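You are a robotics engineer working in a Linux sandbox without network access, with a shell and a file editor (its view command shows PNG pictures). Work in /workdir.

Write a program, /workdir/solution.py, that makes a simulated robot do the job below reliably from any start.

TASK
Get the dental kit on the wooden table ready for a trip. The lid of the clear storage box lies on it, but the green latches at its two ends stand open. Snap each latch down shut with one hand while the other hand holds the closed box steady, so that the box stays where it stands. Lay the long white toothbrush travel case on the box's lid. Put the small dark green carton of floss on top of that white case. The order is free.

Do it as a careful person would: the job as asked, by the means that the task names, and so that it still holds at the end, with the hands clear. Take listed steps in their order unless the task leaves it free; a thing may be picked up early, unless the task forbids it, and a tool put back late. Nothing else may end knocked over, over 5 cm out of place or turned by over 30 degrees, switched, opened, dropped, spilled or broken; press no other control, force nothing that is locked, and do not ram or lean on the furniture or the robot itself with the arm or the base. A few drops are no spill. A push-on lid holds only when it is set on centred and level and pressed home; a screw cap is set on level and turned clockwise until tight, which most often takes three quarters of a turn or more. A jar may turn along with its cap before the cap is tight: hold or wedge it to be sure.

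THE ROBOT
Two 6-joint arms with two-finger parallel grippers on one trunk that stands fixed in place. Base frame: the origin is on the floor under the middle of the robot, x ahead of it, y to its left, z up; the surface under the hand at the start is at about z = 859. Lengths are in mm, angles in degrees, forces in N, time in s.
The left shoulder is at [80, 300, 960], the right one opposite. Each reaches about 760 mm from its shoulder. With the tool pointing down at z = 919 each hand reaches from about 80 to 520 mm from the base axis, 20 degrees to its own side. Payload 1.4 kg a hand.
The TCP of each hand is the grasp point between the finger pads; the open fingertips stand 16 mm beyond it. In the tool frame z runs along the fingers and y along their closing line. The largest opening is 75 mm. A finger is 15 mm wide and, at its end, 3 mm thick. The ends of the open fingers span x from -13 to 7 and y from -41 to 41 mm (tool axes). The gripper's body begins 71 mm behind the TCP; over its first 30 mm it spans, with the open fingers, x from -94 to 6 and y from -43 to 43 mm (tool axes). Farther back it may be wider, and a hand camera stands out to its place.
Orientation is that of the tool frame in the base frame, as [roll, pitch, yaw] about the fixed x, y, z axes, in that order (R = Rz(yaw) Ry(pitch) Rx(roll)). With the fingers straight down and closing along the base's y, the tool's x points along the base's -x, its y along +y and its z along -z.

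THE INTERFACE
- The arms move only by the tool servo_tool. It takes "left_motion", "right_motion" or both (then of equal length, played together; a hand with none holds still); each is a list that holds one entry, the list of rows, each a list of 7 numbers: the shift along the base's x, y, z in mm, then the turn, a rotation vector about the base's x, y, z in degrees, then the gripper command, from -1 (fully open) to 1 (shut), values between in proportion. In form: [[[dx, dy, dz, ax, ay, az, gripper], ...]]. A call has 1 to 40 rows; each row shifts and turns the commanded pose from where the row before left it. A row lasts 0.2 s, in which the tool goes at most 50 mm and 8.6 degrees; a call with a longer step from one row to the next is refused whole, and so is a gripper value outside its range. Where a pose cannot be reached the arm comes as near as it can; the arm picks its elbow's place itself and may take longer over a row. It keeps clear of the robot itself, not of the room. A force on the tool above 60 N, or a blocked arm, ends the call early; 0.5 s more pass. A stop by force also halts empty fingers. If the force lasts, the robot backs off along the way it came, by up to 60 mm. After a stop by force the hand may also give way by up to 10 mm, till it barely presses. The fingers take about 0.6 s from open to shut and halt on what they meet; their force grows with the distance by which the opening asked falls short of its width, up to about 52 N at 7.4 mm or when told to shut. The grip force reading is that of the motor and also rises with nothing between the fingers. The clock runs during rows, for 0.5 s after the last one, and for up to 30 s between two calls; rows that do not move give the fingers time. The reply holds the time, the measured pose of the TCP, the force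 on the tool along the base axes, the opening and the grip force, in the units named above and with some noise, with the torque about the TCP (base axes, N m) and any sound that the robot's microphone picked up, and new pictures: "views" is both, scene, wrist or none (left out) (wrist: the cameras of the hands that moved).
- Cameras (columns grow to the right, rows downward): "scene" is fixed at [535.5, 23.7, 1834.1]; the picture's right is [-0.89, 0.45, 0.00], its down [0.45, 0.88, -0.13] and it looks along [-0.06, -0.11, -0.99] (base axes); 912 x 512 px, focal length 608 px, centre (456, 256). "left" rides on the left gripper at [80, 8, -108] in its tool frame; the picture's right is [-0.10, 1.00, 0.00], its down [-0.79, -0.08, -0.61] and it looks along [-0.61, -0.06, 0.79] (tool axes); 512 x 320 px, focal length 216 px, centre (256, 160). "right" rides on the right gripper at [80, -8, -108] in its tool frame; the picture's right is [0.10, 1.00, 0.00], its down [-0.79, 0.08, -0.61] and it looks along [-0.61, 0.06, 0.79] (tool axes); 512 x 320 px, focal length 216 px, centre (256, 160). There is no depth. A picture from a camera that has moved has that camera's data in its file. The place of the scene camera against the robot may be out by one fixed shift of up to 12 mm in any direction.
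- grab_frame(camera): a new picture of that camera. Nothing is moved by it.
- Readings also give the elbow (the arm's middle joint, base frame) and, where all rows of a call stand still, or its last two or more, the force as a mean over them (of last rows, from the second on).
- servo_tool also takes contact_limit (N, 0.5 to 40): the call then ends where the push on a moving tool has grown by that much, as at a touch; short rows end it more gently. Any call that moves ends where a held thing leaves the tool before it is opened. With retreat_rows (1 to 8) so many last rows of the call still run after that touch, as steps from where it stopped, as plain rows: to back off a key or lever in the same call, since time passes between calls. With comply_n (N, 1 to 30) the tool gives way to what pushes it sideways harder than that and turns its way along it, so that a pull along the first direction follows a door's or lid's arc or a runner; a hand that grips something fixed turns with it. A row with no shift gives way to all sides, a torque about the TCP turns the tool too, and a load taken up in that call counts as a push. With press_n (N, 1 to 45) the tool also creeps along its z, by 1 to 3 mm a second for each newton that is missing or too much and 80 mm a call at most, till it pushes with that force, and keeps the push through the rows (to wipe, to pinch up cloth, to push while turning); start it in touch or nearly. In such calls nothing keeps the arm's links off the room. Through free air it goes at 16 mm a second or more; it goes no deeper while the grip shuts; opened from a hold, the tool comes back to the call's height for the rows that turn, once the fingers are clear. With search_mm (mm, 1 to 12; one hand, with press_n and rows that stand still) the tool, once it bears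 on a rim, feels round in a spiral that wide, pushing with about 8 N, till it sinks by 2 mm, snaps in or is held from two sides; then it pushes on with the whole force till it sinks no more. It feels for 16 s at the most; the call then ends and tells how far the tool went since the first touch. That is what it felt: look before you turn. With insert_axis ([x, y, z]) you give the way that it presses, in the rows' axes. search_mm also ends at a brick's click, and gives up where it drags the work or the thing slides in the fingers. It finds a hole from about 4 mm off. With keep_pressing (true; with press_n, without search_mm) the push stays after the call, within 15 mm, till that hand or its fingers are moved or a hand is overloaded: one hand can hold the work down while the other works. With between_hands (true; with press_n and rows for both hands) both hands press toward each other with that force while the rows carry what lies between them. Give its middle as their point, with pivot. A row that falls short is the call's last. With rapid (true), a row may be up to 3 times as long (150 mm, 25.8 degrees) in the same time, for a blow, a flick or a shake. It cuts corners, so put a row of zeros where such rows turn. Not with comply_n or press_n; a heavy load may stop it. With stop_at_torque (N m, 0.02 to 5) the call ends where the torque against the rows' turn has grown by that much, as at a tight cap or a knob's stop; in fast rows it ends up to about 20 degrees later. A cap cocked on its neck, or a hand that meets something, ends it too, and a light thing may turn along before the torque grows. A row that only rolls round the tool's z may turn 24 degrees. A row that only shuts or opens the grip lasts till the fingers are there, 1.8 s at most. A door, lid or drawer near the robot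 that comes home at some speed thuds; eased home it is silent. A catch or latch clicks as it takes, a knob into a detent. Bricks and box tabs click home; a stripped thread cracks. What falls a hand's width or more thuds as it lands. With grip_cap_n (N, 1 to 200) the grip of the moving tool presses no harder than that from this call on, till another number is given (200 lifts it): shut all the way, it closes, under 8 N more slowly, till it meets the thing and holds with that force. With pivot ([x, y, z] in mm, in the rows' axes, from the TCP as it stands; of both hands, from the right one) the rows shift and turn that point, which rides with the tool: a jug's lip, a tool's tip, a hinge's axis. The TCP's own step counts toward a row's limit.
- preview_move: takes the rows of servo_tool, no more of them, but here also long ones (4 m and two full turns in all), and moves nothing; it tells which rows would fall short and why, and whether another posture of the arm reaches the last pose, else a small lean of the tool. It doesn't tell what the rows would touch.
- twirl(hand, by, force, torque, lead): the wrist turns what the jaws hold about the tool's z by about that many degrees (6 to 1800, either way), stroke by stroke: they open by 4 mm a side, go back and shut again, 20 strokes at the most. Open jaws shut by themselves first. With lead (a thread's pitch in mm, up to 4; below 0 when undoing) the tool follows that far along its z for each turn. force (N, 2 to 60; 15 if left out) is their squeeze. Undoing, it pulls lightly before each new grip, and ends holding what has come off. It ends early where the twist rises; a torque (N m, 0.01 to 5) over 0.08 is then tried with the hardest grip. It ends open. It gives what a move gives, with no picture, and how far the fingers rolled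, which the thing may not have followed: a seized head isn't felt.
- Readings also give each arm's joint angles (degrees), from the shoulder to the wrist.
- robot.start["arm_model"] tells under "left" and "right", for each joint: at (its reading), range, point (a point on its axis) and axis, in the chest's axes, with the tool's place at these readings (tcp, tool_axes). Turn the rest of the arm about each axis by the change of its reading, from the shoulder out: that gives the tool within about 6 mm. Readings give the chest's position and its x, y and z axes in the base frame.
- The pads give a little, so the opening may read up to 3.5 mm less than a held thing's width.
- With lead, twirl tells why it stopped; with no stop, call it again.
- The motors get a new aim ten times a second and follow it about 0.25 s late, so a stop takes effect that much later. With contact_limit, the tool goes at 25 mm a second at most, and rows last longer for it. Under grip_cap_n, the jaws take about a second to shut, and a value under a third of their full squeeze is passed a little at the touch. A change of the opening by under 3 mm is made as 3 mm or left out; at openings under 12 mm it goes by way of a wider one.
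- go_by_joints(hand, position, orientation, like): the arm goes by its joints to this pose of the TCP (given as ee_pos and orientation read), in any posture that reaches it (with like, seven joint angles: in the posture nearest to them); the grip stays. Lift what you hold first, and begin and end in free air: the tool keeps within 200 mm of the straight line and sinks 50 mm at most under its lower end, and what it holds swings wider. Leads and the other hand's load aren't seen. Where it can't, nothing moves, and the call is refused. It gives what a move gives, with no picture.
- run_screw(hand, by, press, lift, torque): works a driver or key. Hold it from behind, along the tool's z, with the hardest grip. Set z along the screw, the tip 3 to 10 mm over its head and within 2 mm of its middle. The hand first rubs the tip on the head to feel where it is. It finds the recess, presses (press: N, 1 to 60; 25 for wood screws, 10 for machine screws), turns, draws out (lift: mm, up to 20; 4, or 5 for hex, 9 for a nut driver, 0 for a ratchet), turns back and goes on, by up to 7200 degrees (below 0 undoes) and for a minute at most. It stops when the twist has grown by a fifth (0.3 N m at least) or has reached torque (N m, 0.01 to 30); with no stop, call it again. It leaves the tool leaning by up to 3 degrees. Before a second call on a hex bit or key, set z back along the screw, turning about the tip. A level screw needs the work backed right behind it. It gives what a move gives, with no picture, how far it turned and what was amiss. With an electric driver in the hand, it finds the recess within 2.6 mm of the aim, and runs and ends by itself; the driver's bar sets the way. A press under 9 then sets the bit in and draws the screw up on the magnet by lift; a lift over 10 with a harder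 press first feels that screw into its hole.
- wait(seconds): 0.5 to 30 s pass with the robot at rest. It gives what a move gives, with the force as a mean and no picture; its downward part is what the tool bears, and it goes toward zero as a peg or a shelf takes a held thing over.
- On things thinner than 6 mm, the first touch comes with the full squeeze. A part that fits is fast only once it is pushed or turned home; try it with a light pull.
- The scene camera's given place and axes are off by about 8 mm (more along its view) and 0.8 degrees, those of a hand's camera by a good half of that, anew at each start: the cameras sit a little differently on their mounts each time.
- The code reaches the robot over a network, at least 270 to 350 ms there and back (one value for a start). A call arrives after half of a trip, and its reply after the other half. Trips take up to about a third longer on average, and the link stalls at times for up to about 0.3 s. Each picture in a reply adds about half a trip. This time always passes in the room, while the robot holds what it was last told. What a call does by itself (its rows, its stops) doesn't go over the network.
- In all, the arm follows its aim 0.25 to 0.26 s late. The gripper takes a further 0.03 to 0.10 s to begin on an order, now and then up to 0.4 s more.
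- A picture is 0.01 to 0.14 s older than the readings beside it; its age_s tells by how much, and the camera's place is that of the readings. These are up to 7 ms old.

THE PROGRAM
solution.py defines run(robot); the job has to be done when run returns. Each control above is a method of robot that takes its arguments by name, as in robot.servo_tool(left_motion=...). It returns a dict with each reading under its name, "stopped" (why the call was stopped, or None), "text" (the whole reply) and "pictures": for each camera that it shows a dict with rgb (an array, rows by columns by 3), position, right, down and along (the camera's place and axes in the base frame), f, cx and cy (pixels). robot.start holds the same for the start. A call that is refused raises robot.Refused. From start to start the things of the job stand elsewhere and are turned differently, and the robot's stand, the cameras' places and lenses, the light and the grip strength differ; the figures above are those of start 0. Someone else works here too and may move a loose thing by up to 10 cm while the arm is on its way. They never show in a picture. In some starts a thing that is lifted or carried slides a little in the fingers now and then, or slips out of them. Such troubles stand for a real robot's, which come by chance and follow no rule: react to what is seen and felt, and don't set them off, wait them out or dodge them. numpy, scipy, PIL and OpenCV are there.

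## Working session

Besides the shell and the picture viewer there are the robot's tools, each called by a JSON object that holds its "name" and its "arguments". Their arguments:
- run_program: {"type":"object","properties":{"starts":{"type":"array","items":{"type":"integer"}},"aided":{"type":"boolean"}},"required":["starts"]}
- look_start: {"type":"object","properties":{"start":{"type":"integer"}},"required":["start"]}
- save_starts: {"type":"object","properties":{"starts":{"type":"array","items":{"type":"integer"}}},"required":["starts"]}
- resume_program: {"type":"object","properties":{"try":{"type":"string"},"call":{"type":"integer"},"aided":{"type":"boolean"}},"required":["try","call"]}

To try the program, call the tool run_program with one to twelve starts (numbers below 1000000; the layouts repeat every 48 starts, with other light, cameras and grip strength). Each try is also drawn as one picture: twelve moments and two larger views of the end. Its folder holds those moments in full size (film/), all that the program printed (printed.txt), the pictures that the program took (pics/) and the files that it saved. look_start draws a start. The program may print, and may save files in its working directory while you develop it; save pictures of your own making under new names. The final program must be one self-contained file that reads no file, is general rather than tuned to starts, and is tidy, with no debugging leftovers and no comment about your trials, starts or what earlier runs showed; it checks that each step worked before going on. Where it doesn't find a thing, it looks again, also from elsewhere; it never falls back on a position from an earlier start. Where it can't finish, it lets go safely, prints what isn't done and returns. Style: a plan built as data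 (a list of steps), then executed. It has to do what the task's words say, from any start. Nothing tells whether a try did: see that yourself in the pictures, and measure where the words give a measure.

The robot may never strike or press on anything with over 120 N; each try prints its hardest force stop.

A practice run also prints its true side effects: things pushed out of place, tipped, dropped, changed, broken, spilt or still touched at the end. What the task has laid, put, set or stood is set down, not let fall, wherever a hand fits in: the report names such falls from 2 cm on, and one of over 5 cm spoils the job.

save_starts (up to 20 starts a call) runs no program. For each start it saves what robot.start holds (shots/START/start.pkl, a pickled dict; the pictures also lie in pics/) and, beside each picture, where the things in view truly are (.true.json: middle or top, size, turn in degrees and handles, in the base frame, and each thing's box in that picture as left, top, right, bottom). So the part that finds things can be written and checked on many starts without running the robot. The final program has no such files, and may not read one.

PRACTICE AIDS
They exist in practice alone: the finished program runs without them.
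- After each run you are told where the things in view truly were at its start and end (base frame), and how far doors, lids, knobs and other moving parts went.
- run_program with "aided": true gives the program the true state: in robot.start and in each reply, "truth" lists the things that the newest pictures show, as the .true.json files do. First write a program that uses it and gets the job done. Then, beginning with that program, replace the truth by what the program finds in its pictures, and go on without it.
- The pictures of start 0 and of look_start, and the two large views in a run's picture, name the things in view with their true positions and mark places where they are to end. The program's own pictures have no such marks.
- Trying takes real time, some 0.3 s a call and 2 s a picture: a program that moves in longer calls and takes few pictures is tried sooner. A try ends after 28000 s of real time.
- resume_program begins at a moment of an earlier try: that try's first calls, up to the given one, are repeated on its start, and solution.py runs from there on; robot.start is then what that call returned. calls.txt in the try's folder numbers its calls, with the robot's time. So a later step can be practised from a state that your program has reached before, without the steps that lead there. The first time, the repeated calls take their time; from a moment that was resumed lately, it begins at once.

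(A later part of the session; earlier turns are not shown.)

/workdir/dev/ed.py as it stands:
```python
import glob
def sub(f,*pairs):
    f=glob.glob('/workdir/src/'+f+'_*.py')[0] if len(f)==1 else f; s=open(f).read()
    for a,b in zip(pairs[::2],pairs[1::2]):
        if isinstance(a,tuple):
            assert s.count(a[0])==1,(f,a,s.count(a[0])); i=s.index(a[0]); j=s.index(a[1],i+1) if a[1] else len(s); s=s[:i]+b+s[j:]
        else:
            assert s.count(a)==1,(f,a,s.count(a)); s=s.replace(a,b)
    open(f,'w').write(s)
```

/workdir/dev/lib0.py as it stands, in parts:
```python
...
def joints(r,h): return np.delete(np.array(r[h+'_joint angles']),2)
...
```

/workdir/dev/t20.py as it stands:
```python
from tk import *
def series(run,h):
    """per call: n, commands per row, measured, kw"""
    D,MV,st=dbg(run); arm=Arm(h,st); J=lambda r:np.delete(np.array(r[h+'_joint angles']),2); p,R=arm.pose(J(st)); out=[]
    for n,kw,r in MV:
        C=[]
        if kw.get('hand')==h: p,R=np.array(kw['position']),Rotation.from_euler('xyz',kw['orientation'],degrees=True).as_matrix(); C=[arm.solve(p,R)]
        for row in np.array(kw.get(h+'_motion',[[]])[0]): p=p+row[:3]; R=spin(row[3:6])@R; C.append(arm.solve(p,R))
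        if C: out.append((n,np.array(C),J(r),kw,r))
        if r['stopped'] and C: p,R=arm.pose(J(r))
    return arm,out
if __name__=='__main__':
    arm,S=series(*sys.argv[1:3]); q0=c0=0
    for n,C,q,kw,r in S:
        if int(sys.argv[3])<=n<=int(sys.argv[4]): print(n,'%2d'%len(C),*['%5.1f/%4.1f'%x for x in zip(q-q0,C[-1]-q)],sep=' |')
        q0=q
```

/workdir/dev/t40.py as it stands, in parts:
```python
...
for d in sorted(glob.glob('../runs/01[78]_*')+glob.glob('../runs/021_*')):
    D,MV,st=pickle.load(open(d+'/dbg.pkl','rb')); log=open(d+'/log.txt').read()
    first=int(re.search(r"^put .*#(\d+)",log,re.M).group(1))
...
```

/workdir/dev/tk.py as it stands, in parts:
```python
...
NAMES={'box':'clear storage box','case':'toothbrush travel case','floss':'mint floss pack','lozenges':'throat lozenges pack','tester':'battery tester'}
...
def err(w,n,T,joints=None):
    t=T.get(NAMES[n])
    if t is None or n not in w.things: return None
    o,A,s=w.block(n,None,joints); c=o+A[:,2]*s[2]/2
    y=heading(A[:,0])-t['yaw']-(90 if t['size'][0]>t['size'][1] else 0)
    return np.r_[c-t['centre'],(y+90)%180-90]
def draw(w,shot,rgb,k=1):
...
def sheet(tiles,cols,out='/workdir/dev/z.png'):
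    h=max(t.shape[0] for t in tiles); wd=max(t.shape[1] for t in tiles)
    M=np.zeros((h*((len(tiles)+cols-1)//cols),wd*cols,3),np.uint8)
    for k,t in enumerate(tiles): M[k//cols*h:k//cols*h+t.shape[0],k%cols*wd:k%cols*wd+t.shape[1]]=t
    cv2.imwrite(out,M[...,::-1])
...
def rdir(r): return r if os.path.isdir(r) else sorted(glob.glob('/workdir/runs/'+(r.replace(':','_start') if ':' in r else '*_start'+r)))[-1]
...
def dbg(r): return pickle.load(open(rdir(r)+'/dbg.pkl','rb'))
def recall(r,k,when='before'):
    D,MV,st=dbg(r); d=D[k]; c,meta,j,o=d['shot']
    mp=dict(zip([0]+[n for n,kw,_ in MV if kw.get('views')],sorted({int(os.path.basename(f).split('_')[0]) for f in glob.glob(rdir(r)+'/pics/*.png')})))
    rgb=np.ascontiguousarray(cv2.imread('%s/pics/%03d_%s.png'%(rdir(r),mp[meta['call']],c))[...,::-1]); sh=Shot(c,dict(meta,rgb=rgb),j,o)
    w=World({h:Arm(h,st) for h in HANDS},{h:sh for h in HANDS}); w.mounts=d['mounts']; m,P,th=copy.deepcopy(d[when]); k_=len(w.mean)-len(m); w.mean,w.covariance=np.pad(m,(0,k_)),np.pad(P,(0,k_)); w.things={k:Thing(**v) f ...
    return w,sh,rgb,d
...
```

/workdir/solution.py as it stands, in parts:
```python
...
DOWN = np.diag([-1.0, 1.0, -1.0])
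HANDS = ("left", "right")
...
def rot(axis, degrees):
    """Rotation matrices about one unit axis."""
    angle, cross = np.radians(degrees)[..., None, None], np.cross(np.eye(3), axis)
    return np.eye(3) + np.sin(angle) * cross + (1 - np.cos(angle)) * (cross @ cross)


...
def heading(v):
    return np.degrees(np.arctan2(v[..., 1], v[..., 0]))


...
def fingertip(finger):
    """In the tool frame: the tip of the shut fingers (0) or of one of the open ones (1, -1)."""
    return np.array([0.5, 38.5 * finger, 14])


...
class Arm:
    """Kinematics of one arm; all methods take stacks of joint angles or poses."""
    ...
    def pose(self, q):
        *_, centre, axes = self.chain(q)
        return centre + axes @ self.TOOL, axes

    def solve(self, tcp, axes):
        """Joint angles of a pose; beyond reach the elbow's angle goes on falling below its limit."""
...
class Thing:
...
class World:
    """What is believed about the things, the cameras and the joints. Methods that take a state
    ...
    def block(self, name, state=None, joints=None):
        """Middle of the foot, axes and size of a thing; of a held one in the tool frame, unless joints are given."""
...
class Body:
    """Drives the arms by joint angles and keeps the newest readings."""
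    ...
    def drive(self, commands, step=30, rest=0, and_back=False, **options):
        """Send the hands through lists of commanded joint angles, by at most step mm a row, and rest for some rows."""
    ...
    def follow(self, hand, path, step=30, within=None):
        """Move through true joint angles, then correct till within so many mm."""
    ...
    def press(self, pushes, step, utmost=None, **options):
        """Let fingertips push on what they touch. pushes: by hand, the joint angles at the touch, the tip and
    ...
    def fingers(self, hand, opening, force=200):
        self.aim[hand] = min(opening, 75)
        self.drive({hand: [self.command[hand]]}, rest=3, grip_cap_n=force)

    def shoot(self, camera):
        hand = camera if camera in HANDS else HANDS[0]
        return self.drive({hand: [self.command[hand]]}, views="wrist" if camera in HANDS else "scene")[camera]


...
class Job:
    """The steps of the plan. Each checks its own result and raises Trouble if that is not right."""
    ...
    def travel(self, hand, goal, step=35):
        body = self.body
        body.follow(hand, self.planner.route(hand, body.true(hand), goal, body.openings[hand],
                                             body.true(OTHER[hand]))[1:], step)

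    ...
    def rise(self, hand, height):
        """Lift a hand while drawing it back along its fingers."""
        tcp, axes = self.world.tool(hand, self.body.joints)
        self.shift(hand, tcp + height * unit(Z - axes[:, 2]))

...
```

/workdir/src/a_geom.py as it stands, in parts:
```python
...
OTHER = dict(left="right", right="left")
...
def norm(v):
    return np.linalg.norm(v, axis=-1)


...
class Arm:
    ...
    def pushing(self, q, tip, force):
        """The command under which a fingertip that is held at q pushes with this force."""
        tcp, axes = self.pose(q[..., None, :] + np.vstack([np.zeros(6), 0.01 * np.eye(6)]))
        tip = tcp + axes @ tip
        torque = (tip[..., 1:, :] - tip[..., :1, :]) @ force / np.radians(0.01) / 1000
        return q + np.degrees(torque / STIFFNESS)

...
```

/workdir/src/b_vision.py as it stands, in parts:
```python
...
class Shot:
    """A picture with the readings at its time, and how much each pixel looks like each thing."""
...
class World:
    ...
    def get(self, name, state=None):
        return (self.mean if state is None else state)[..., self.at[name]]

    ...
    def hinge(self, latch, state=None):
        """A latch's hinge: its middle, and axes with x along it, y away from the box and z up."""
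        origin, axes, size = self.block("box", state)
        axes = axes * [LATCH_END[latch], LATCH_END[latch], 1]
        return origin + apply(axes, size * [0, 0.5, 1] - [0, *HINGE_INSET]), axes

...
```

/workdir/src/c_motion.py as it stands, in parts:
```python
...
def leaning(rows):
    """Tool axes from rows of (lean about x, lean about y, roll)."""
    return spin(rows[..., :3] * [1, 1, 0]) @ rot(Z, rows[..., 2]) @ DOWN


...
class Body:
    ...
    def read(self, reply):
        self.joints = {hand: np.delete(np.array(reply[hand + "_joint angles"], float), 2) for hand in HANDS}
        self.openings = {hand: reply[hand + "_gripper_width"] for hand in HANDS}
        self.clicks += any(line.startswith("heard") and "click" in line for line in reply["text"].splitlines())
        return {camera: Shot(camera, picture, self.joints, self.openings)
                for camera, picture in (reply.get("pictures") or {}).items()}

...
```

```bash
cd /workdir/dev && cat > t42.py <<'E'
"""per latch attempt: box truth before; holder and pusher tips (base frame shift) per pulse"""
from tk import *
import re
for run in sys.argv[1:]:
    D,MV,st=dbg(run); L=open(rdir(run)+'/log.txt').read(); R={n:r for n,_,r in MV}
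    for m in re.finditer(r"shut_latch \('(latch .)',\) #(\d+)(?:(?!shut_latch).)*?plan latch . (\w+) \w+ (-?\d) \[([^\]]*)\] \[([^\]]*)\](.*?)\n(?=(?:shut_latch|put|make_safe|END)[^#]*#(\d+))",L,re.S):
        l,a,h,f,pu,ho,_,b=m.groups(); out=[]
        k=max(i for i,d in enumerate(D) if d['shot'][1]['call']<=int(b)); w=recall(run,k,'after')[0]; o,A=w.hinge(l)
        t=D[k]['truth'][NAMES['box']]; t2=D[min(k+2,len(D)-1)]['truth'][NAMES['box']]
        for n,kw,r in MV:
            if int(a)<n<=int(b) and len([x for x in kw if '_motion' in x])==2:
                out.append(' '.join(str(((np.array(r[x+'_ee_pos'])-R[n-1][x+'_ee_pos'])@A).round().astype(int)) for x in(h,OTHER[h])).replace('  ',' ').replace('[ ','[')+('!' if 'click' in r['text'] else ''))
        print(run,l[-1],h[0],'err',(err(w,'box',D[k]['truth'])[:3]@A).round(),'moved',((np.array(t2['centre'])-t['centre'])@A)[:2].round(),round((t2['yaw']-t['yaw']+180)%360-180),'|',' ; '.join(out))
E
python3 t42.py 022:57 022:75 022:76 022:77 022:78 022:79 022:59 022:61; python3 -c "
import cv2,glob,numpy as np
print(sorted(glob.glob('../runs/022_start57/film/*')))"
```

```text
022:57 A l err [5. 1. 7.] moved [  6. -33.] -1 | [3 -7 4] [-8 28 -1]
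022:57 A l err [4. 0. 6.] moved [  1. -21.] -3 | [3 -7 1] [-10 30 -1]
022:57 A l err [ 3. -0.  6.] moved [  5. -41.] -2 | [0 -8 3] [-7 27 -1]
022:57 B r err [-5.  1.  6.] moved [ -5. -37.] -5 | [-1 -9 -1] [-12 15  0]!
022:57 A l err [ 5. -0.  7.] moved [-13.   5.] -4 | [4 -23 28] [-12 35 -2]
022:57 A l err [ 5. -0.  7.] moved [-11.   4.] 3 | [10 -24 32] [-19 40 -1]
022:57 A l err [5. 0. 7.] moved [-12.  35.] -1 | [5 -25 26] [-13 22 -1]
022:75 A l err [ 7. 10. 12.] moved [ 63. -75.] 58 | [-2 -4 -1] [6 30 -2] ; [-1 -7 5] [10 1 0]
022:75 A l err [16.  4. 11.] moved [-10.   7.] 1 | [0 -1 0] [0 1 0] ; [0 -1 0] [1 7 1] ; [6 -22 29] [-9 31 2]
022:75 A l err [16.  5. 10.] moved [-8.  6.] 1 | [1 -1 -1] [0 1 0] ; [0 -1 2] [1 10 0] ; [2 -18 25] [-11 31  3]
022:75 B r err [-18.  -7.   7.] moved [ 0. -3.] 0 | [2 -6 -6] [0 0 0]!
022:75 A l err [16.  5. 10.] moved [ 0. 15.] -5 | [-1 -1 1] [0 0 0] ; [1 -2 1] [0 6 0] ; [5 -18 29] [-3 19 1]
022:75 A l err [16.  6. 10.] moved [-9. 25.] -5 | [1 -1 1] [1 4 0] ; [2 -19 28] [-9 36 2]
022:75 A l err [16.  7. 10.] moved [-13.  21.] -6 | [2 -1 1] [0 3 0] ; [3 -19 28] [-13 35  3]
022:76 A l err [2. 7. 3.] moved [  5. -41.] 7 | [-1 -9 -2] [7 16 -1]!
022:76 B r err [-5. -9.  3.] moved [ 1. -1.] 0 | [-2 -3 -4] [2 6 0]!
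022:77 A l err [6. 0. 5.] moved [-1. -0.] 0 | [0 -3 -1] [1 -1 0]!
022:77 B r err [-7.  1.  6.] moved [-1. -0.] 0 | [-1 -4 -2] [1 0 0]!
022:78 A l err [ 14. -14. -10.] moved [ 1. -1.] 0 | [1 -4 -2] [0 -1 0]!
022:78 B r err [-10.  19.  -6.] moved [0. 0.] 0 | [-1 -3 1] [0 0 0]!
022:79 A l err [ 7. -0.  4.] moved [-1. -1.] 0 | [1 -4 -1] [0 0 0]!
022:79 B r err [-6. -0.  5.] moved [-1. -1.] 0 | [1 -4 -3] [-1 0 0]!
022:59 A l err [ 1. -7.  8.] moved [0. 0.] 0 | [-2 -3 -1] [0 0 0]!
022:59 B r err [-1.  6.  7.] moved [ 1. -1.] -1 | [1 -1 0] [1 -1 -1] ; [0 -2 1] [0 1 0]!
022:61 A l err [2. 6. 1.] moved [-0. -1.] 0 | [-1 -2 1] [1 0 0]!
022:61 B l err [-3. -8.  2.] moved [-0. -1.] -1 | [1 -3 -2] [1 0 0]!
['../runs/022_start57/film/00_0s.png', '../runs/022_start57/film/01_36s.png', '../runs/022_start57/film/02_94s.png', '../runs/022_start57/film/03_133s.png', '../runs/022_start57/film/04_206s.png', '../runs/022_start57/film/05_287s.png', '../runs/022_start57/film/06_404s.png', '../runs/022_start57/film/07_460s.png', '../runs/022_start57/film/08_571s.png', '../runs/022_start57/film/09_645s.png', '../runs/022_start57/film/10_736s.png', '../runs/022_start57/film/11_740s.png']
```

```bash
cd /workdir/dev && ls -t | head -40 | tr '\n' ' '; grep -l "def run" *.py; f=$(ls -t $(grep -l "def run" *.py) | grep -v hook | head -1); echo $f; cat $f; head -c 900 ../runs/020_start22/printed.txt
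```

```text
t42.py mock.py z.png t41.py t40.py replay.py tk.py t34.py t33.py t32.py x2.py t31.py x1.py t30.py t29.py t28.py t27.py t26.py t25.py t24.py t23.py t22.py t21.py t20.py t19.py t18.py t17.py t16.py t9.py hook.py t13.py t12.py t11.py t15.py t14.py t10.py rep.py t8.py t7.py show.py e1.py
e2.py
e3.py
e4.py
hook.py
x1.py
x2.py
x2.py
"""x2.py RUN CALL latch pusher finger PULSES: solution.py that pulses from that moment"""
from t20 import *
run,call,latch,pusher,finger,pulses=sys.argv[1:]; call=int(call); D,MV,st=dbg(run)
cmd={h:[s for s in series(run,h)[1] if s[0]<=call][-1][1][-1].tolist() for h in HANDS}
w=recall(run,max(i for i,d in enumerate(D) if d['shot'][1]['call']<=call),'after')[0]
src=''.join(open(f).read() for f in sorted(glob.glob('/workdir/src/[a-c]_*.py')))
open('/workdir/solution.py','w').write(src+'''
def run(robot):
    st=%r; b=Body.__new__(Body); b.robot,b.clicks=robot,0; b.arms={h:Arm(h,st) for h in HANDS}; b.read(dict(robot.start,pictures={})); b.adrift=set(); b.clicks=0
    b.command={h:np.array(q) for h,q in %r.items()}; p,f,out=%r,%d,np.array(%r); g=OTHER[p]; b.aim={p:75*abs(f),g:0}; q=dict(b.joints)
    for F,step,rest in %s:
        a,c=latch_forces(out,F); c=c/max(1,norm(c)/50,b.arms[g].wind_up(q[g],fingertip(0),c)); u=b.arms[p].pushing(q[p],fingertip(f),a)
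        try: b.drive({p:[u],g:[b.arms[g].pushing(q[g],fingertip(0),c)]},step,rest,True)
        except Trouble as e: print(F,e); break
        print((F,rest),'lead %%.0f'%%abs(u-q[p]).max(),'clicks',b.clicks,end=' | ')
'''%({k:st[k] for k in('arm_model','chest position')},cmd,pusher,int(finger),w.hinge('latch '+latch)[1][:,1].tolist(),pulses))
(22, 0) lead 15 clicks 0 | (30, 0) lead 21 clicks 0 | (32, 0) lead 22 clicks 0 | (34, 0) lead 23 clicks 0 | (36, 0) lead 25 clicks 0 | (38, 0) lead 26 clicks 0 | (40, 0) lead 27 clicks 0 | (42, 0) lead 29 clicks 1 | (46, 0) lead 31 clicks 1 | (50, 0) lead 34 clicks 1 | (53, 0) lead 36 clicks 1 | 56 a move ended early (stopped in row 8 (right hand): the arm was blocked; the commanded pose is now the measured one)
```

```bash
cd /workdir/dev && cat > x3.py <<'E'
"""x3.py RUN CALL latch pusher finger STEPS[(H,D,T,N)]: quasi-static steps from that moment"""
from t20 import *
run,call,latch,pusher,finger,pulses=sys.argv[1:]; call=int(call); D,MV,st=dbg(run)
cmd={h:[s for s in series(run,h)[1] if s[0]<=call][-1][1][-1].tolist() for h in HANDS}
w=recall(run,max(i for i,d in enumerate(D) if d['shot'][1]['call']<=call),'after')[0]
src=''.join(open(f).read() for f in sorted(glob.glob('/workdir/src/[a-c]_*.py')))
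open('/workdir/solution.py','w').write(src+'''
def run(robot):
    st=%r; b=Body.__new__(Body); b.robot,b.clicks=robot,0; b.arms={h:Arm(h,st) for h in HANDS}; b.read(dict(robot.start,pictures={})); b.adrift=set(); b.clicks=0
    b.command={h:np.array(q) for h,q in %r.items()}; p,f,A=%r,%d,np.array(%r); g=OTHER[p]; b.aim={p:75*abs(f),g:0}; q=dict(b.joints); out=A[:,1]
    R=[0]; rd=b.read; b.read=lambda r:(R.__setitem__(0,r),rd(r))[1]; tp={p:fingertip(f),g:fingertip(0)}
    def tip(h,j): o,M=b.arms[h].pose(j); return o+M@tp[h]
    S=lambda v:','.join('%%.0f'%%x for x in v@A)
    for H,Dn,T,N in %s:
        try: b.press({p:(q[p],tp[p],-H*out-Dn*Z),g:(q[g],tp[g],T*out-N*Z)},17,rest=5)
        except Trouble as e: print(e); break
        print((H,Dn,T,N),*['| d '+S(tip(h,b.joints[h])-tip(h,q[h]))+' F '+S(-np.array(R[0][h+'_force'])) for h in(p,g)],'CLICK'*b.clicks)
'''%({k:st[k] for k in('arm_model','chest position')},cmd,pusher,int(finger),w.hinge('latch '+latch)[1].tolist(),pulses))
E
python3 x3.py 022:75 29 A left 0 "[(0,0,0,30),(3,1,0,30),(6,1,0,30),(9,2,0,30),(12,2,0,30),(0,0,0,30),(6,1,6,30),(9,2,9,30),(12,2,12,30),(15,3,15,30),(18,3,18,30)]"
```

```text
(no output)
```

{"name": "resume_program", "arguments": {"try": "022_start75", "call": 29, "aided": true}}

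```text
start 75: the program ran to its end; ended at 105 s after 11 calls; force stops 0; side effects: kit box/cap is still touched; kit latch front is still touched; picture: runs/023_start75/film.png
truly, at the start (base frame, mm): clear storage box middle [489.0, -58.0, 885.0], turned 157.0 degrees; clear box front latch middle [548.0, 71.0, 932.0], turned to 90.0 degrees (shut 0.0, open 90.0); clear box back latch middle [438.0, -190.0, 932.0], turned to 90.0 degrees (shut 0.0, open 90.0); toothbrush travel case middle [527.0, -285.0, 867.0], turned 69.0 degrees; clear box lid middle [489.0, -58.0, 926.0], turned 157.0 degrees; mint floss pack middle [415.0, 193.0, 860.0], turned -168.0 degrees; throat lozenges pack middle [546.0, 184.0, 872.0], turned 177.0 degrees; floss picks box middle [473.0, -94.0, 869.0], turned 157.0 degrees; toothbrush middle [512.0, -80.0, 893.0], turned 157.0 degrees; whitening strips box middle [502.0, 13.0, 869.0], turned 157.0 degrees; cotton scarf middle [674.0, 489.0, 851.0], its own corners [[432.0, 754.0, 851.0], [415.0, 258.0, 853.0], [914.0, 228.0, 851.0], [930.0, 724.0, 851.0]], 100% lying open; guest towel middle [625.0, -560.0, 851.0], its own corners [[376.0, -391.0, 851.0], [356.0, -681.0, 854.0], [857.0, -719.0, 851.0], [876.0, -428.0, 852.0]], 100% lying open; battery tester button middle [771.0, -279.0, 870.0], slid to -0.0 (shut 0.0, open 2.0); battery tester middle [789.0, -268.0, 861.0], turned -101.0 degrees; rechargeable battery middle [770.0, -114.0, 861.0], turned -89.0 degrees; rechargeable battery middle [772.0, -83.0, 861.0], turned -93.0 degrees
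truly, at the end (base frame, mm): clear storage box middle [488.0, -61.0, 885.0], turned 157.0 degrees; clear box front latch middle [544.0, 62.0, 914.0], turned to 7.8 degrees (shut 0.0, open 90.0); clear box back latch middle [438.0, -194.0, 932.0], turned to 90.0 degrees (shut 0.0, open 90.0); toothbrush travel case middle [527.0, -285.0, 867.0], turned 69.0 degrees; clear box lid middle [488.0, -61.0, 926.0], turned 157.0 degrees; mint floss pack middle [415.0, 193.0, 860.0], turned -168.0 degrees; toothbrush middle [511.0, -83.0, 893.0], turned 157.0 degrees; floss picks box middle [473.0, -97.0, 869.0], turned 157.0 degrees; whitening strips box middle [502.0, 10.0, 869.0], turned 157.0 degrees; throat lozenges pack middle [546.0, 184.0, 872.0], turned 177.0 degrees; rechargeable battery middle [778.0, 40.0, 861.0], turned -97.0 degrees; rechargeable battery middle [776.0, 9.0, 861.0], turned -93.0 degrees; rechargeable battery middle [775.0, -21.0, 861.0], turned -89.0 degrees; battery dish middle [774.0, -37.0, 859.0], turned -93.0 degrees; rechargeable battery middle [773.0, -52.0, 861.0], turned -97.0 degrees; rechargeable battery middle [772.0, -83.0, 861.0], turned -93.0 degrees
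truly, parts that move: clear box front latch turns from 0 (shut) to 90 (open) degrees: 90 at the start, 7.8 to 90 on the way, 7.8 at the end; clear box back latch turns from 0 (shut) to 90 (open) degrees: 90 at the start, 90 to 90 on the way, 90 at the end; battery tester button slides from 0 (shut) to 2 (open) mm: -0 at the start, -0 to -0 on the way, -0 at the end
(0, 0, 0, 30) | d 1,1,-0 F -2,-0,0 | d -0,-3,-8 F -0,-1,-27 
(3, 1, 0, 30) | d -1,-1,-1 F -0,-2,-0 | d -0,-3,-8 F -0,-1,-29 
(6, 1, 0, 30) | d -2,-3,-0 F 2,-4,-0 | d -0,-3,-8 F -0,-1,-27 
(9, 2, 0, 30) | d -2,-5,-1 F -2,-8,-2 | d -0,-3,-8 F 0,-0,-28 
(12, 2, 0, 30) | d -3,-7,0 F 3,-9,-0 | d -1,-4,-8 F -1,0,-28 
(0, 0, 0, 30) | d -0,1,-4 F -5,-2,1 | d -1,-4,-8 F 0,-1,-28 
(6, 1, 6, 30) | d -3,-5,-5 F 1,-4,1 | d -2,-0,-7 F 2,7,-27 
(9, 2, 9, 30) | d -6,-8,-9 F 0,-6,0 | d -1,1,-5 F 2,10,-26 
(12, 2, 12, 30) | d -7,-10,-9 F 2,-10,1 | d -2,2,-5 F -1,11,-27 
(15, 3, 15, 30) | d -7,-12,-10 F -2,-13,-1 | d -0,16,-4 F 2,13,-25 
(18, 3, 18, 30) | d -8,-16,-11 F 6,-12,1 | d 7,52,-3 F 2,10,-21
```

```bash
cd /workdir/dev && python3 - <<'E'
from ed import sub
sub('x3.py',"17,rest=5)","17,rest=5,views='wrist')")
E
python3 x3.py 022:75 54 A left 0 "[(2,0,0,30),(10,1,5,48),(20,2,12,48),(25,3,15,48),(30,4,17,47),(34,4,18,47),(38,5,20,46),(42,5,21,45)]"
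```

```text
(no output)
```

{"name": "resume_program", "arguments": {"try": "022_start75", "call": 54, "aided": true}}

```text
start 75: the program ran to its end; ended at 156 s after 2 calls; force stops 0; side effects: kit box was pushed out of place; kit box/cap is still touched; picture: runs/024_start75/film.png
truly, at the start (base frame, mm): clear storage box middle [489.0, -58.0, 885.0], turned 157.0 degrees; clear box front latch middle [548.0, 71.0, 932.0], turned to 90.0 degrees (shut 0.0, open 90.0); clear box back latch middle [438.0, -190.0, 932.0], turned to 90.0 degrees (shut 0.0, open 90.0); toothbrush travel case middle [527.0, -285.0, 867.0], turned 69.0 degrees; clear box lid middle [489.0, -58.0, 926.0], turned 157.0 degrees; mint floss pack middle [415.0, 193.0, 860.0], turned -168.0 degrees; throat lozenges pack middle [546.0, 184.0, 872.0], turned 177.0 degrees; floss picks box middle [473.0, -94.0, 869.0], turned 157.0 degrees; toothbrush middle [512.0, -80.0, 893.0], turned 157.0 degrees; whitening strips box middle [502.0, 13.0, 869.0], turned 157.0 degrees; cotton scarf middle [674.0, 489.0, 851.0], its own corners [[432.0, 754.0, 851.0], [415.0, 258.0, 853.0], [914.0, 228.0, 851.0], [930.0, 724.0, 851.0]], 100% lying open; guest towel middle [625.0, -560.0, 851.0], its own corners [[376.0, -391.0, 851.0], [356.0, -681.0, 854.0], [857.0, -719.0, 851.0], [876.0, -428.0, 852.0]], 100% lying open; battery tester button middle [771.0, -279.0, 870.0], slid to -0.0 (shut 0.0, open 2.0); battery tester middle [789.0, -268.0, 861.0], turned -101.0 degrees; rechargeable battery middle [770.0, -114.0, 861.0], turned -89.0 degrees; rechargeable battery middle [772.0, -83.0, 861.0], turned -93.0 degrees
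truly, at the end (base frame, mm): clear storage box middle [522.0, -151.0, 885.0], turned -144.0 degrees; clear box front latch middle [447.0, -38.0, 915.0], turned to 10.1 degrees (shut 0.0, open 90.0); clear box back latch middle [608.0, -263.0, 932.0], turned to 90.0 degrees (shut 0.0, open 90.0); toothbrush travel case middle [523.0, -315.0, 867.0], turned 79.0 degrees; clear box lid middle [522.0, -151.0, 926.0], turned -144.0 degrees; mint floss pack middle [415.0, 193.0, 860.0], turned -168.0 degrees; toothbrush middle [561.0, -153.0, 893.0], turned -147.0 degrees; floss picks box middle [560.0, -192.0, 869.0], turned -141.0 degrees; whitening strips box middle [480.0, -111.0, 869.0], turned -141.0 degrees; throat lozenges pack middle [546.0, 184.0, 872.0], turned 177.0 degrees; rechargeable battery middle [770.0, -114.0, 861.0], turned -89.0 degrees; rechargeable battery middle [772.0, -83.0, 861.0], turned -93.0 degrees; battery tester button middle [771.0, -279.0, 870.0], slid to -0.0 (shut 0.0, open 2.0); rechargeable battery middle [773.0, -52.0, 861.0], turned -97.0 degrees; battery tester middle [789.0, -268.0, 861.0], turned -101.0 degrees; battery dish middle [774.0, -37.0, 859.0], turned -93.0 degrees
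truly, parts that move: clear box front latch turns from 0 (shut) to 90 (open) degrees: 90 at the start, 9.6 to 90 on the way, 10.1 at the end; clear box back latch turns from 0 (shut) to 90 (open) degrees: 90 at the start, 90 to 90 on the way, 90 at the end; battery tester button slides from 0 (shut) to 2 (open) mm: -0 at the start, -0 to -0 on the way, -0 at the end
(2, 0, 0, 30) | d 0,-0,1 F 0,-3,0 | d -3,0,-9 F 3,-3,-27 
a move ended early (stopped in row 9 (right hand): the arm was blocked (hand on something outside); the commanded pose is now the measured one)
```

```bash
cd /workdir/dev && cat t20.py | head -30; python3 - <<'E'
from t20 import *
D,MV,st=dbg('022:75'); r=[r for n,_,r in MV if n==54][0]; arm=Arm('right',st); q=np.delete(np.array(r['right_joint angles']),2)
w=recall('022:75',max(i for i,d in enumerate(D) if d['shot'][1]['call']<=54),'after')[0]; out=w.hinge('latch A')[1][:,1]
print(q)
for T,N in((0,30),(5,48),(17,30.5),(23,36.8),(28,41.5),(18,47)):
    c=arm.pushing(q,fingertip(0),T*out-N*Z); (p,A),(p2,A2)=arm.pose(q),arm.pose(c); print(T,N,c-q,p2-p,norm(p2-p).round(),np.degrees(Rotation.from_matrix(A2@A.T).magnitude()).round())
E
ls ../runs/024_start75/pics; grep -h "blocked" ../runs/*/log.txt ../runs/*/printed.txt | sed 's/.*stopped in/stopped in/' | cut -c1-110 | sort | uniq -c
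```

```text
from tk import *
def series(run,h):
    """per call: n, commands per row, measured, kw"""
    D,MV,st=dbg(run); arm=Arm(h,st); J=lambda r:np.delete(np.array(r[h+'_joint angles']),2); p,R=arm.pose(J(st)); out=[]
    for n,kw,r in MV:
        C=[]
        if kw.get('hand')==h: p,R=np.array(kw['position']),Rotation.from_euler('xyz',kw['orientation'],degrees=True).as_matrix(); C=[arm.solve(p,R)]
        for row in np.array(kw.get(h+'_motion',[[]])[0]): p=p+row[:3]; R=spin(row[3:6])@R; C.append(arm.solve(p,R))
        if C: out.append((n,np.array(C),J(r),kw,r))
        if r['stopped'] and C: p,R=arm.pose(J(r))
    return arm,out
if __name__=='__main__':
    arm,S=series(*sys.argv[1:3]); q0=c0=0
    for n,C,q,kw,r in S:
        if int(sys.argv[3])<=n<=int(sys.argv[4]): print(n,'%2d'%len(C),*['%5.1f/%4.1f'%x for x in zip(q-q0,C[-1]-q)],sep=' |')
        q0=q
[-0.5 49.1 54.1 66.2 54.3 47.6]
0 30 [ 0.   9.9  5.6  1.3 22.3 -4. ] [ -44.2  -54.9 -135.7] 153.0 27.0
5 48 [ 1.6 15.9  9.4  5.6 32.3 -6.4] [-104.6  -73.1 -188.7] 228.0 44.0
17 30.5 [ 5.6 10.3  7.2 13.4 11.4 -3.9] [-103.7   10.7 -110.7] 152.0 32.0
23 36.8 [ 7.6 12.4  8.9 17.9 12.1 -4.7] [-135.9   18.  -119.2] 182.0 41.0
28 41.5 [ 9.2 14.  10.2 21.7 12.3 -5.3] [-160.8   23.8 -121.5] 203.0 47.0
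18 47 [ 5.9 15.7 10.3 14.8 23.  -6.1] [-143.9  -22.2 -161.1] 217.0 46.0
078_left.json
078_left.png
078_right.json
078_right.png
079_left.json
079_left.png
079_right.json
079_right.png
      1 stopped in row 10 (right hand): the arm was blocked (hand on []
      1 stopped in row 12 (right hand): the arm was blocked; the commanded pose is now the measured one']
      1 stopped in row 12 (right hand): the arm was blocked; the commanded pose is now the measured one) #191
      2 stopped in row 13 (right hand): the arm was blocked; the commanded pose is now the measured one']
      1 stopped in row 13 (right hand): the arm was blocked; the commanded pose is now the measured one) #220
      1 stopped in row 13 (right hand): the arm was blocked; the commanded pose is now the measured one) #248
      1 stopped in row 13 (right hand): the arm was blocked; the commanded pose is now the measured one))
      2 stopped in row 15 (left hand): the arm was blocked (hand on something outside); the commanded pose is now the 
      2 stopped in row 15 (right hand): the arm was blocked; the commanded pose is now the measured one']
      1 stopped in row 15 (right hand): the arm was blocked; the commanded pose is now the measured one)
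      1 stopped in row 15 (right hand): the arm was blocked; the commanded pose is now the measured one) #71
      1 stopped in row 15 (right hand): the arm was blocked; the commanded pose is now the measured one) #80
      1 stopped in row 31 (right hand): the arm was blocked (hand on []
      1 stopped in row 38 (right hand): the arm was blocked (hand on []
      3 stopped in row 4 (right hand): the arm was blocked (hand on something outside); the commanded pose is now the 
      3 stopped in row 5 (right hand): the arm was blocked (hand on something outside); the commanded pose is now the 
      3 stopped in row 5 (right hand): the arm was blocked; the commanded pose is now the measured one']
      3 stopped in row 5 (right hand): the arm was blocked; the commanded pose is now the measured one)
      1 stopped in row 5 (right hand): the arm was blocked; the commanded pose is now the measured one) #31
      1 stopped in row 5 (right hand): the arm was blocked; the commanded pose is now the measured one) #52
      1 stopped in row 5 (right hand): the arm was blocked; the commanded pose is now the measured one) #54
      2 stopped in row 6 (right hand): the arm was blocked; the commanded pose is now the measured one']
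      2 stopped in row 6 (right hand): the arm was blocked; the commanded pose is now the measured one)
      1 stopped in row 6 (right hand): the arm was blocked; the commanded pose is now the measured one) #51
      1 stopped in row 6 (right hand): the arm was blocked; the commanded pose is now the measured one) #71
      1 stopped in row 8 (right hand): the arm was blocked; the commanded pose is now the measured one)
      1 stopped in row 9 (right hand): the arm was blocked (hand on something outside); the commanded pose is now the 
```

```bash
cd /workdir/dev && python3 - <<'E'
from tk import *
import json
run='022:75'; D,MV,st=dbg(run); r=[r for n,_,r in MV if n==54][0]
k=max(i for i,d in enumerate(D) if d['shot'][1]['call']<=54)
w,sh0,rgb0,_=recall(run,k,'after')
rgb=np.ascontiguousarray(cv2.imread('../runs/024_start75/pics/078_left.png')[...,::-1]); meta=D[k]['shot'][1]
j={h:np.delete(np.array(r[h+'_joint angles'],float),2) for h in HANDS}
sh=Shot('left',dict(meta,rgb=rgb),j,dict(left=0,right=0))
c=lambda im:im[120:720,480:1080]
sheet([c(draw(w,sh0,rgb0,3)),c(draw(w,sh,rgb,3))],2)
E
```

```text
(no output)
```

View /workdir/dev/z.png

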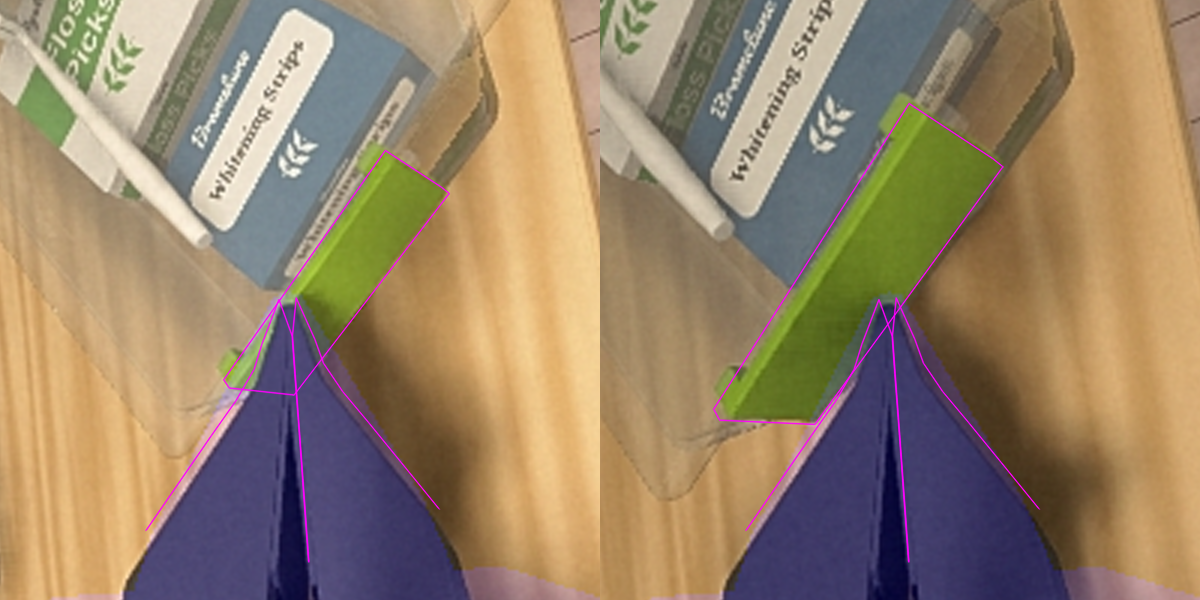

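```bash
cd /workdir/dev && python3 - <<'E'
from ed import sub
sub('x3.py',"17,rest=5,views='wrist')","17,rest=4)","R[0][h+'_force']","R[0].get(h+'_mean force',R[0][h+'_force'])")
E
python3 x3.py 022:75 54 A left 0 "[(6,1,2,33),(14,2,8,38),(20,2.4,12,42),(25,3,15,45),(30,3.6,17,47),(34,4,18,47),(38,4.5,20,46),(42,5,21,45)]"
```

```text
(no output)
```

{"name": "resume_program", "arguments": {"try": "022_start75", "call": 54}}

```text
start 75: the program ran to its end; ended at 157 s after 3 calls; force stops 0; side effects: kit box was pushed out of place; kit box/cap is still touched; kit latch front is still touched; picture: runs/025_start75/film.png
truly, at the start (base frame, mm): clear storage box middle [489.0, -58.0, 885.0], turned 157.0 degrees; clear box front latch middle [548.0, 71.0, 932.0], turned to 90.0 degrees (shut 0.0, open 90.0); clear box back latch middle [438.0, -190.0, 932.0], turned to 90.0 degrees (shut 0.0, open 90.0); toothbrush travel case middle [527.0, -285.0, 867.0], turned 69.0 degrees; clear box lid middle [489.0, -58.0, 926.0], turned 157.0 degrees; mint floss pack middle [415.0, 193.0, 860.0], turned -168.0 degrees; throat lozenges pack middle [546.0, 184.0, 872.0], turned 177.0 degrees; floss picks box middle [473.0, -94.0, 869.0], turned 157.0 degrees; toothbrush middle [512.0, -80.0, 893.0], turned 157.0 degrees; whitening strips box middle [502.0, 13.0, 869.0], turned 157.0 degrees; cotton scarf middle [674.0, 489.0, 851.0], its own corners [[432.0, 754.0, 851.0], [415.0, 258.0, 853.0], [914.0, 228.0, 851.0], [930.0, 724.0, 851.0]], 100% lying open; guest towel middle [625.0, -560.0, 851.0], its own corners [[376.0, -391.0, 851.0], [356.0, -681.0, 854.0], [857.0, -719.0, 851.0], [876.0, -428.0, 852.0]], 100% lying open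; battery tester button middle [771.0, -279.0, 870.0], slid to -0.0 (shut 0.0, open 2.0); battery tester middle [789.0, -268.0, 861.0], turned -101.0 degrees; rechargeable battery middle [770.0, -114.0, 861.0], turned -89.0 degrees; rechargeable battery middle [772.0, -83.0, 861.0], turned -93.0 degrees
truly, at the end (base frame, mm): clear storage box middle [522.0, -151.0, 885.0], turned -144.0 degrees; clear box front latch middle [447.0, -38.0, 915.0], turned to 10.1 degrees (shut 0.0, open 90.0); clear box back latch middle [608.0, -263.0, 932.0], turned to 90.0 degrees (shut 0.0, open 90.0); toothbrush travel case middle [523.0, -315.0, 867.0], turned 79.0 degrees; clear box lid middle [522.0, -151.0, 926.0], turned -144.0 degrees; mint floss pack middle [415.0, 193.0, 860.0], turned -168.0 degrees; toothbrush middle [562.0, -153.0, 893.0], turned -147.0 degrees; floss picks box middle [561.0, -192.0, 869.0], turned -141.0 degrees; whitening strips box middle [480.0, -111.0, 869.0], turned -141.0 degrees; throat lozenges pack middle [546.0, 184.0, 872.0], turned 177.0 degrees; rechargeable battery middle [770.0, -114.0, 861.0], turned -89.0 degrees; rechargeable battery middle [772.0, -83.0, 861.0], turned -93.0 degrees; battery tester button middle [771.0, -279.0, 870.0], slid to -0.0 (shut 0.0, open 2.0); rechargeable battery middle [773.0, -52.0, 861.0], turned -97.0 degrees; battery tester middle [789.0, -268.0, 861.0], turned -101.0 degrees; battery dish middle [774.0, -37.0, 859.0], turned -93.0 degrees
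truly, parts that move: clear box front latch turns from 0 (shut) to 90 (open) degrees: 90 at the start, 8.8 to 90 on the way, 10.1 at the end; clear box back latch turns from 0 (shut) to 90 (open) degrees: 90 at the start, 90 to 90 on the way, 90 at the end; battery tester button slides from 0 (shut) to 2 (open) mm: -0 at the start, -0 to -0 on the way, -0 at the end
(6, 1, 2, 33) | d 1,-1,1 F -1,-5,-1 | d -3,2,-10 F 2,-0,-30 
(14, 2, 8, 38) | d 3,-2,2 F 1,-14,-1 | d -4,3,-10 F 3,5,-34 
a move ended early (stopped in row 6 (right hand): the arm was blocked (hand on something outside); the commanded pose is now the measured one)
```

```bash
cd /workdir/dev && python3 x3.py 022:57 30 A left 0 "[(3,1,0,30),(7,1,0,30),(10,1,0,30),(12,2,0,30),(14,2,0,30),(14,2,6,30),(14,2,9,30),(16,2,11,30),(18,2,13,30),(20,2,15,30),(22,3,17,30)]"
```

```text
(no output)
```

{"name": "resume_program", "arguments": {"try": "022_start57", "call": 30}}

```text
start 57: the program ran to its end; ended at 105 s after 11 calls; force stops 0; side effects: kit box/cap is still touched; kit latch front is still touched; picture: runs/026_start57/film.png
truly, at the start (base frame, mm): clear storage box middle [516.0, 36.0, 892.0], turned -123.0 degrees; clear box front latch middle [400.0, 117.0, 939.0], turned to 90.0 degrees (shut 0.0, open 90.0); clear box back latch middle [638.0, -36.0, 939.0], turned to 90.0 degrees (shut 0.0, open 90.0); toothbrush travel case middle [494.0, -182.0, 873.0], turned 72.0 degrees; clear box lid middle [516.0, 36.0, 932.0], turned -123.0 degrees; mint floss pack middle [579.0, 294.0, 866.0], turned 3.0 degrees; throat lozenges pack middle [564.0, 248.0, 877.0], turned 179.0 degrees; guest towel middle [593.0, -449.0, 857.0], its own corners [[340.0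, -286.0, 857.0], [327.0, -577.0, 860.0], [829.0, -603.0, 857.0], [842.0, -311.0, 858.0]], 100% lying open; whitening strips box middle [449.0, 61.0, 876.0], turned -123.0 degrees; toothbrush middle [542.0, 55.0, 899.0], turned -123.0 degrees; floss picks box middle [549.0, 14.0, 876.0], turned -123.0 degrees; battery tester button middle [733.0, -165.0, 877.0], slid to -0.0 (shut 0.0, open 2.0); rechargeable battery middle [732.0, 155.0, 867.0], turned -95.0 degrees; cotton scarf middle [617.0, 600.0, 857.0], its own corners [[369.0, 860.0, 857.0], [364.0, 363.0, 859.0], [863.0, 345.0, 857.0], [868.0, 842.0, 858.0]], 100% lying open; rechargeable battery middle [731.0, 124.0, 867.0], turned -91.0 degrees; battery tester middle [750.0, -153.0, 868.0], turned -99.0 degrees
truly, at the end (base frame, mm): clear storage box middle [517.0, 35.0, 892.0], turned -123.0 degrees; clear box front latch middle [407.0, 113.0, 921.0], turned to 8.1 degrees (shut 0.0, open 90.0); clear box back latch middle [639.0, -38.0, 939.0], turned to 90.0 degrees (shut 0.0, open 90.0); toothbrush travel case middle [494.0, -182.0, 873.0], turned 72.0 degrees; clear box lid middle [517.0, 35.0, 932.0], turned -123.0 degrees; mint floss pack middle [579.0, 294.0, 866.0], turned 3.0 degrees; whitening strips box middle [451.0, 61.0, 875.0], turned -123.0 degrees; toothbrush middle [544.0, 53.0, 899.0], turned -123.0 degrees; floss picks box middle [551.0, 13.0, 876.0], turned -123.0 degrees; throat lozenges pack middle [564.0, 248.0, 877.0], turned 179.0 degrees; rechargeable battery middle [729.0, 31.0, 867.0], turned -91.0 degrees; rechargeable battery middle [730.0, 62.0, 867.0], turned -95.0 degrees; rechargeable battery middle [728.0, 0.0, 867.0], turned -87.0 degrees; battery dish middle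 [730.0, 77.0, 866.0], turned -91.0 degrees; rechargeable battery middle [730.0, 93.0, 867.0], turned -87.0 degrees; rechargeable battery middle [731.0, 124.0, 867.0], turned -91.0 degrees
truly, parts that move: clear box front latch turns from 0 (shut) to 90 (open) degrees: 90 at the start, 8.1 to 90 on the way, 8.1 at the end; clear box back latch turns from 0 (shut) to 90 (open) degrees: 90 at the start, 90 to 90 on the way, 90 at the end; battery tester button slides from 0 (shut) to 2 (open) mm: -0 at the start, -0 to -0 on the way, -0 at the end
(3, 1, 0, 30) | d 2,-1,-2 F -0,-1,1 | d -4,-0,-13 F -0,-0,-27 
(7, 1, 0, 30) | d 3,-3,-1 F -0,-1,1 | d -4,-0,-13 F -0,-1,-27 
(10, 1, 0, 30) | d 3,-4,-2 F 1,-7,1 | d -4,-0,-13 F -0,-0,-27 
(12, 2, 0, 30) | d 3,-4,-2 F 1,-9,0 | d -3,-1,-13 F -0,-0,-27 
(14, 2, 0, 30) | d 4,-5,-2 F 1,-9,-0 | d -3,-1,-13 F -0,-0,-26 
(14, 2, 6, 30) | d 4,-5,-1 F 1,-9,0 | d -2,4,-12 F 3,2,-25 
(14, 2, 9, 30) | d 4,-5,-1 F 1,-9,0 | d -2,8,-12 F 1,5,-26 
(16, 2, 11, 30) | d 4,-6,-1 F 1,-10,1 | d -4,18,-11 F -1,6,-26 
(18, 2, 13, 30) | d 5,-6,-1 F 1,-10,2 | d -17,64,-10 F -0,2,-27 
(20, 2, 15, 30) | d 5,-7,-0 F 2,-13,3 | d -16,65,-10 F -0,3,-27 
(22, 3, 17, 30) | d 6,-7,-1 F 3,-17,3 | d -16,66,-10 F 3,3,-26
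```

```bash
cd /workdir/dev && cat > t43.py <<'E'
from tk import *
import re
for run in sorted(glob.glob('../runs/01[678]_*')+glob.glob('../runs/02[12]_*')):
    D,MV,st=dbg(run); L=open(rdir(run)+'/log.txt').read(); R={n:r for n,_,r in MV}; O=[]
    for m in re.finditer(r"shut_latch \('(latch .)',\) #(\d+)(?:(?!shut_latch).)*?plan latch . (\w+) \w+ (-?\d) \[([^\]]*)\] \[([^\]]*)\](.*?)\n(?=(?:shut_latch|put|make_safe|END)[^#]*#(\d+))",L,re.S):
        l,a,h,f,pu,ho,_,b=m.groups(); g=OTHER[h]; out=[]
        for n,kw,r in MV:
            if int(a)<n<=int(b) and len([x for x in kw if '_motion' in x])==2:
                out.append('%.0f'%norm(np.array(r[g+'_ee_pos'])-R[n-1][g+'_ee_pos'])+('!' if 'click' in r['text'] else ''))
        d=np.degrees(np.arcsin(-leaning(np.array(ho.split(),float))[2,:2]))
        O.append('(%.0f,%.0f) '%tuple(d)+','.join(out))
    print(run[8:].replace('_start',':'),' | '.join(O))
E
python3 t43.py
```

```text
016:1 (-16,-29) 2,1,13! | (-7,29) 1,0,2!
016:11 (1,-56) 1,0! | (-6,19) 1,2,1,0 | (-4,26) 2,1,0,0 | (-4,32) 1
016:13 (8,-24) 2! | (7,61) 0!
016:20 (-2,-20) 1,1,1,1 | (6,-28) 2,2! | (-11,52) 8,19!
016:26 (5,-24) 1! | (3,59) 1!
016:9 (-6,-50) 1! | (-12,-21) 1!
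017:11 (-14,-47) 4,12! | (-3,20) 0,1!
017:15 (-10,25) 2,1! | (-5,51) 2 | (-3,59) 1,13! | (-4,52) 1,16,8 | (-16,47) 0,21 | (-17,49) 1,18 | (-16,50) 0,6,20
017:20 (4,-25) 1,1! | (2,57) 10,18!
017:35 (7,-61) 0! | (-12,-2) 1!
017:74 (6,-24) 1! | (-3,59) 1,25!
018:15 (-8,26) 1,1! | (2,57) 1,1,1!
018:2 (-12,-20) 1,1! | (-10,20) 1,0!
018:21 (0,-55) 33,5! | (-12,-23) 1,1!
018:22 (9,-22) 1! | (-9,13) 1,2,1!
018:3 (-2,-27) 0,1! | (-9,45) 1,0,2!
018:33 (-3,-21) 1,1! | (-15,38) 1,1,1!
018:6 (-12,-29) 3! | (-6,49) 1!
018:8 (-15,-32) 0! | (0,25) 1,0!
021:52 (-9,-24) 0! | (-16,23) 1!
021:53 (-6,-12) 1! | (4,19) 1!
021:55 (2,-20) 1,2! | (-10,14) 0,0!
021:58 (5,-19) 1! | (-0,11) 1!
021:60 (0,-13) 1! | (2,11) 1,1!
021:62 (-3,-26) 5! | (-17,34) 1,1!
021:64 (-2,-26) 0! | (-20,14) 0!
021:65 (6,-15) 1,0! | (3,13) 1,0!
021:66 (4,-13) 0,1! | (4,14) 1!
021:67 (-18,-19) 2! | (-0,27) 1!
021:71 (-11,-17) 0,0! | (-7,16) 1!
021:72 (1,-20) 0! | (-14,15) 0!
022:48 (-9,-14) 0,0! | (-8,21) 1!
022:49 (-16,-29) 1! | (-6,27) 1!
022:57 (-5,-50) 29 | (0,-53) 32 | (-4,-51) 28 | (-6,26) 19! | (9,-53) 38 | (-12,-40) 44 | (-12,-42) 25
022:59 (1,-56) 0! | (-19,-14) 2,1!
022:61 (8,-33) 1! | (-9,-53) 1!
022:68 (2,-25) 1! | (1,57) 1!
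022:73 (-16,-23) 2! | (-17,21) 0!
022:75 (9,-19) 30,10 | (-13,-35) 1,7,33 | (-10,-34) 1,10,33 | (-7,21) 0! | (-17,-23) 0,6,19 | (-13,-15) 4,37 | (-6,-14) 3,38
022:76 (-4,-27) 17! | (-16,34) 7!
022:77 (3,-22) 1! | (-8,12) 1!
022:78 (-12,-40) 1! | (11,22) 0!
022:79 (-17,-18) 1! | (11,17) 1!
```

```bash
cd /workdir/dev && cat > x4.py <<'E'
"""x4.py RUN CALL BODYFILE: solution.py with the Job rebuilt at that moment, then the body"""
from t20 import *
import textwrap
run,call,body=sys.argv[1:]; call=int(call); D,MV,st=dbg(run)
S={h:[s for s in series(run,h)[1] if s[0]<=call][-1] for h in HANDS}
cmd={h:S[h][1][-1].tolist() for h in HANDS}; aim={h:(1-S[h][3][h+'_motion'][0][-1][6])*37.5 for h in HANDS}
w=recall(run,max(i for i,d in enumerate(D) if d['shot'][1]['call']<=call),'after')[0]
blob=pickle.dumps(({k:st[k] for k in('arm_model','chest position')},cmd,aim,w.mean,w.covariance,w.at,w.mounts,{k:vars(t) for k,t in w.things.items()}))
src=''.join(open(f).read() for f in sorted(glob.glob('/workdir/src/[a-d]_*.py')))
open('/workdir/solution.py','w').write(src+'''
import pickle
def _init(b,robot):
    w=b.world=World.__new__(World); st,cmd,b.aim,w.mean,w.covariance,w.at,w.mounts,th=pickle.loads(%r)
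    b.robot,b.clicks=robot,0; w.arms=b.arms={h:Arm(h,st) for h in HANDS}; w.things={k:Thing(**v) for k,v in th.items()}
    b.read(dict(robot.start,pictures={})); b.adrift=set(); b.clicks=0; b.command={h:np.array(q) for h,q in cmd.items()}; b.lead={h:np.zeros(6) for h in HANDS}
Body.__init__=_init
def run(robot):
    np.set_printoptions(suppress=True,precision=1,linewidth=200)
    job=Job(robot); b,w,P=job.body,job.world,job.planner
    R=[robot.start]; rd=b.read; b.read=lambda r:(R.__setitem__(0,r),rd(r))[1]
    def tip(h,j=None,f=0): o,M=b.arms[h].pose(b.joints[h] if j is None else j); return o+M@fingertip(f)
    S=lambda v:','.join('%%.0f'%%x for x in v); F=lambda h:-np.array(R[0].get(h+'_mean force',R[0][h+'_force']))
    def true(n='clear storage box'):
        b.shoot('scene'); t=R[0]['truth']; t=t.get('things',t) if isinstance(t,dict) else t; return np.array([[*x['centre'],x['yaw']] for x in t if x['name']==n][0])
'''%blob+textwrap.indent(open(body).read(),'    '))
E
cat > /tmp/b1.py <<'E'
h,l='left','latch A'; A=w.hinge(l)[1]; b.fingers(h,0); arm=b.arms[h]
for lx,ly,sg in((0,0,1),(-15,0,-1),(15,0,1),(0,10,-1),(0,-22,1),(0,35,-1),(0,-50,1)):
    p=w.block('box')[0]+w.block('box')[2][2]*Z+25*A[:,1]; sw=rot(Z,heading(p-arm.base)); M=sw@rot(Y,lx)@rot(X,-ly)@DOWN; d=sg*sw[:,1]
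    q=arm.solve(p+np.outer([40,18,3],Z)-M@fingertip(0),M); job.travel(h,q[0]); b.follow(h,q[1:],10)
    for N in(6,13): q0=b.joints[h]; b.press({h:(q0,fingertip(0),-N*Z)},10)
    q0=b.joints[h]; o=[]; t0=true()
    for T in(0,4,7,10,13,16):
        b.press({h:(q0,fingertip(0),T*d-22*Z)},17,rest=4); s=(tip(h)-tip(h,q0))@d; o.append('%.0f(%.0f/%.0f)'%(s,F(h)@d,-F(h)[2]))
        if s>18: break
    print(lx,ly,*o,'box',S(true()-t0)); b.drive({h:[b.joints[h]]},17); job.rise(h,40)
E
python3 x4.py 022:57 15 /tmp/b1.py
```

```text
(no output)
```

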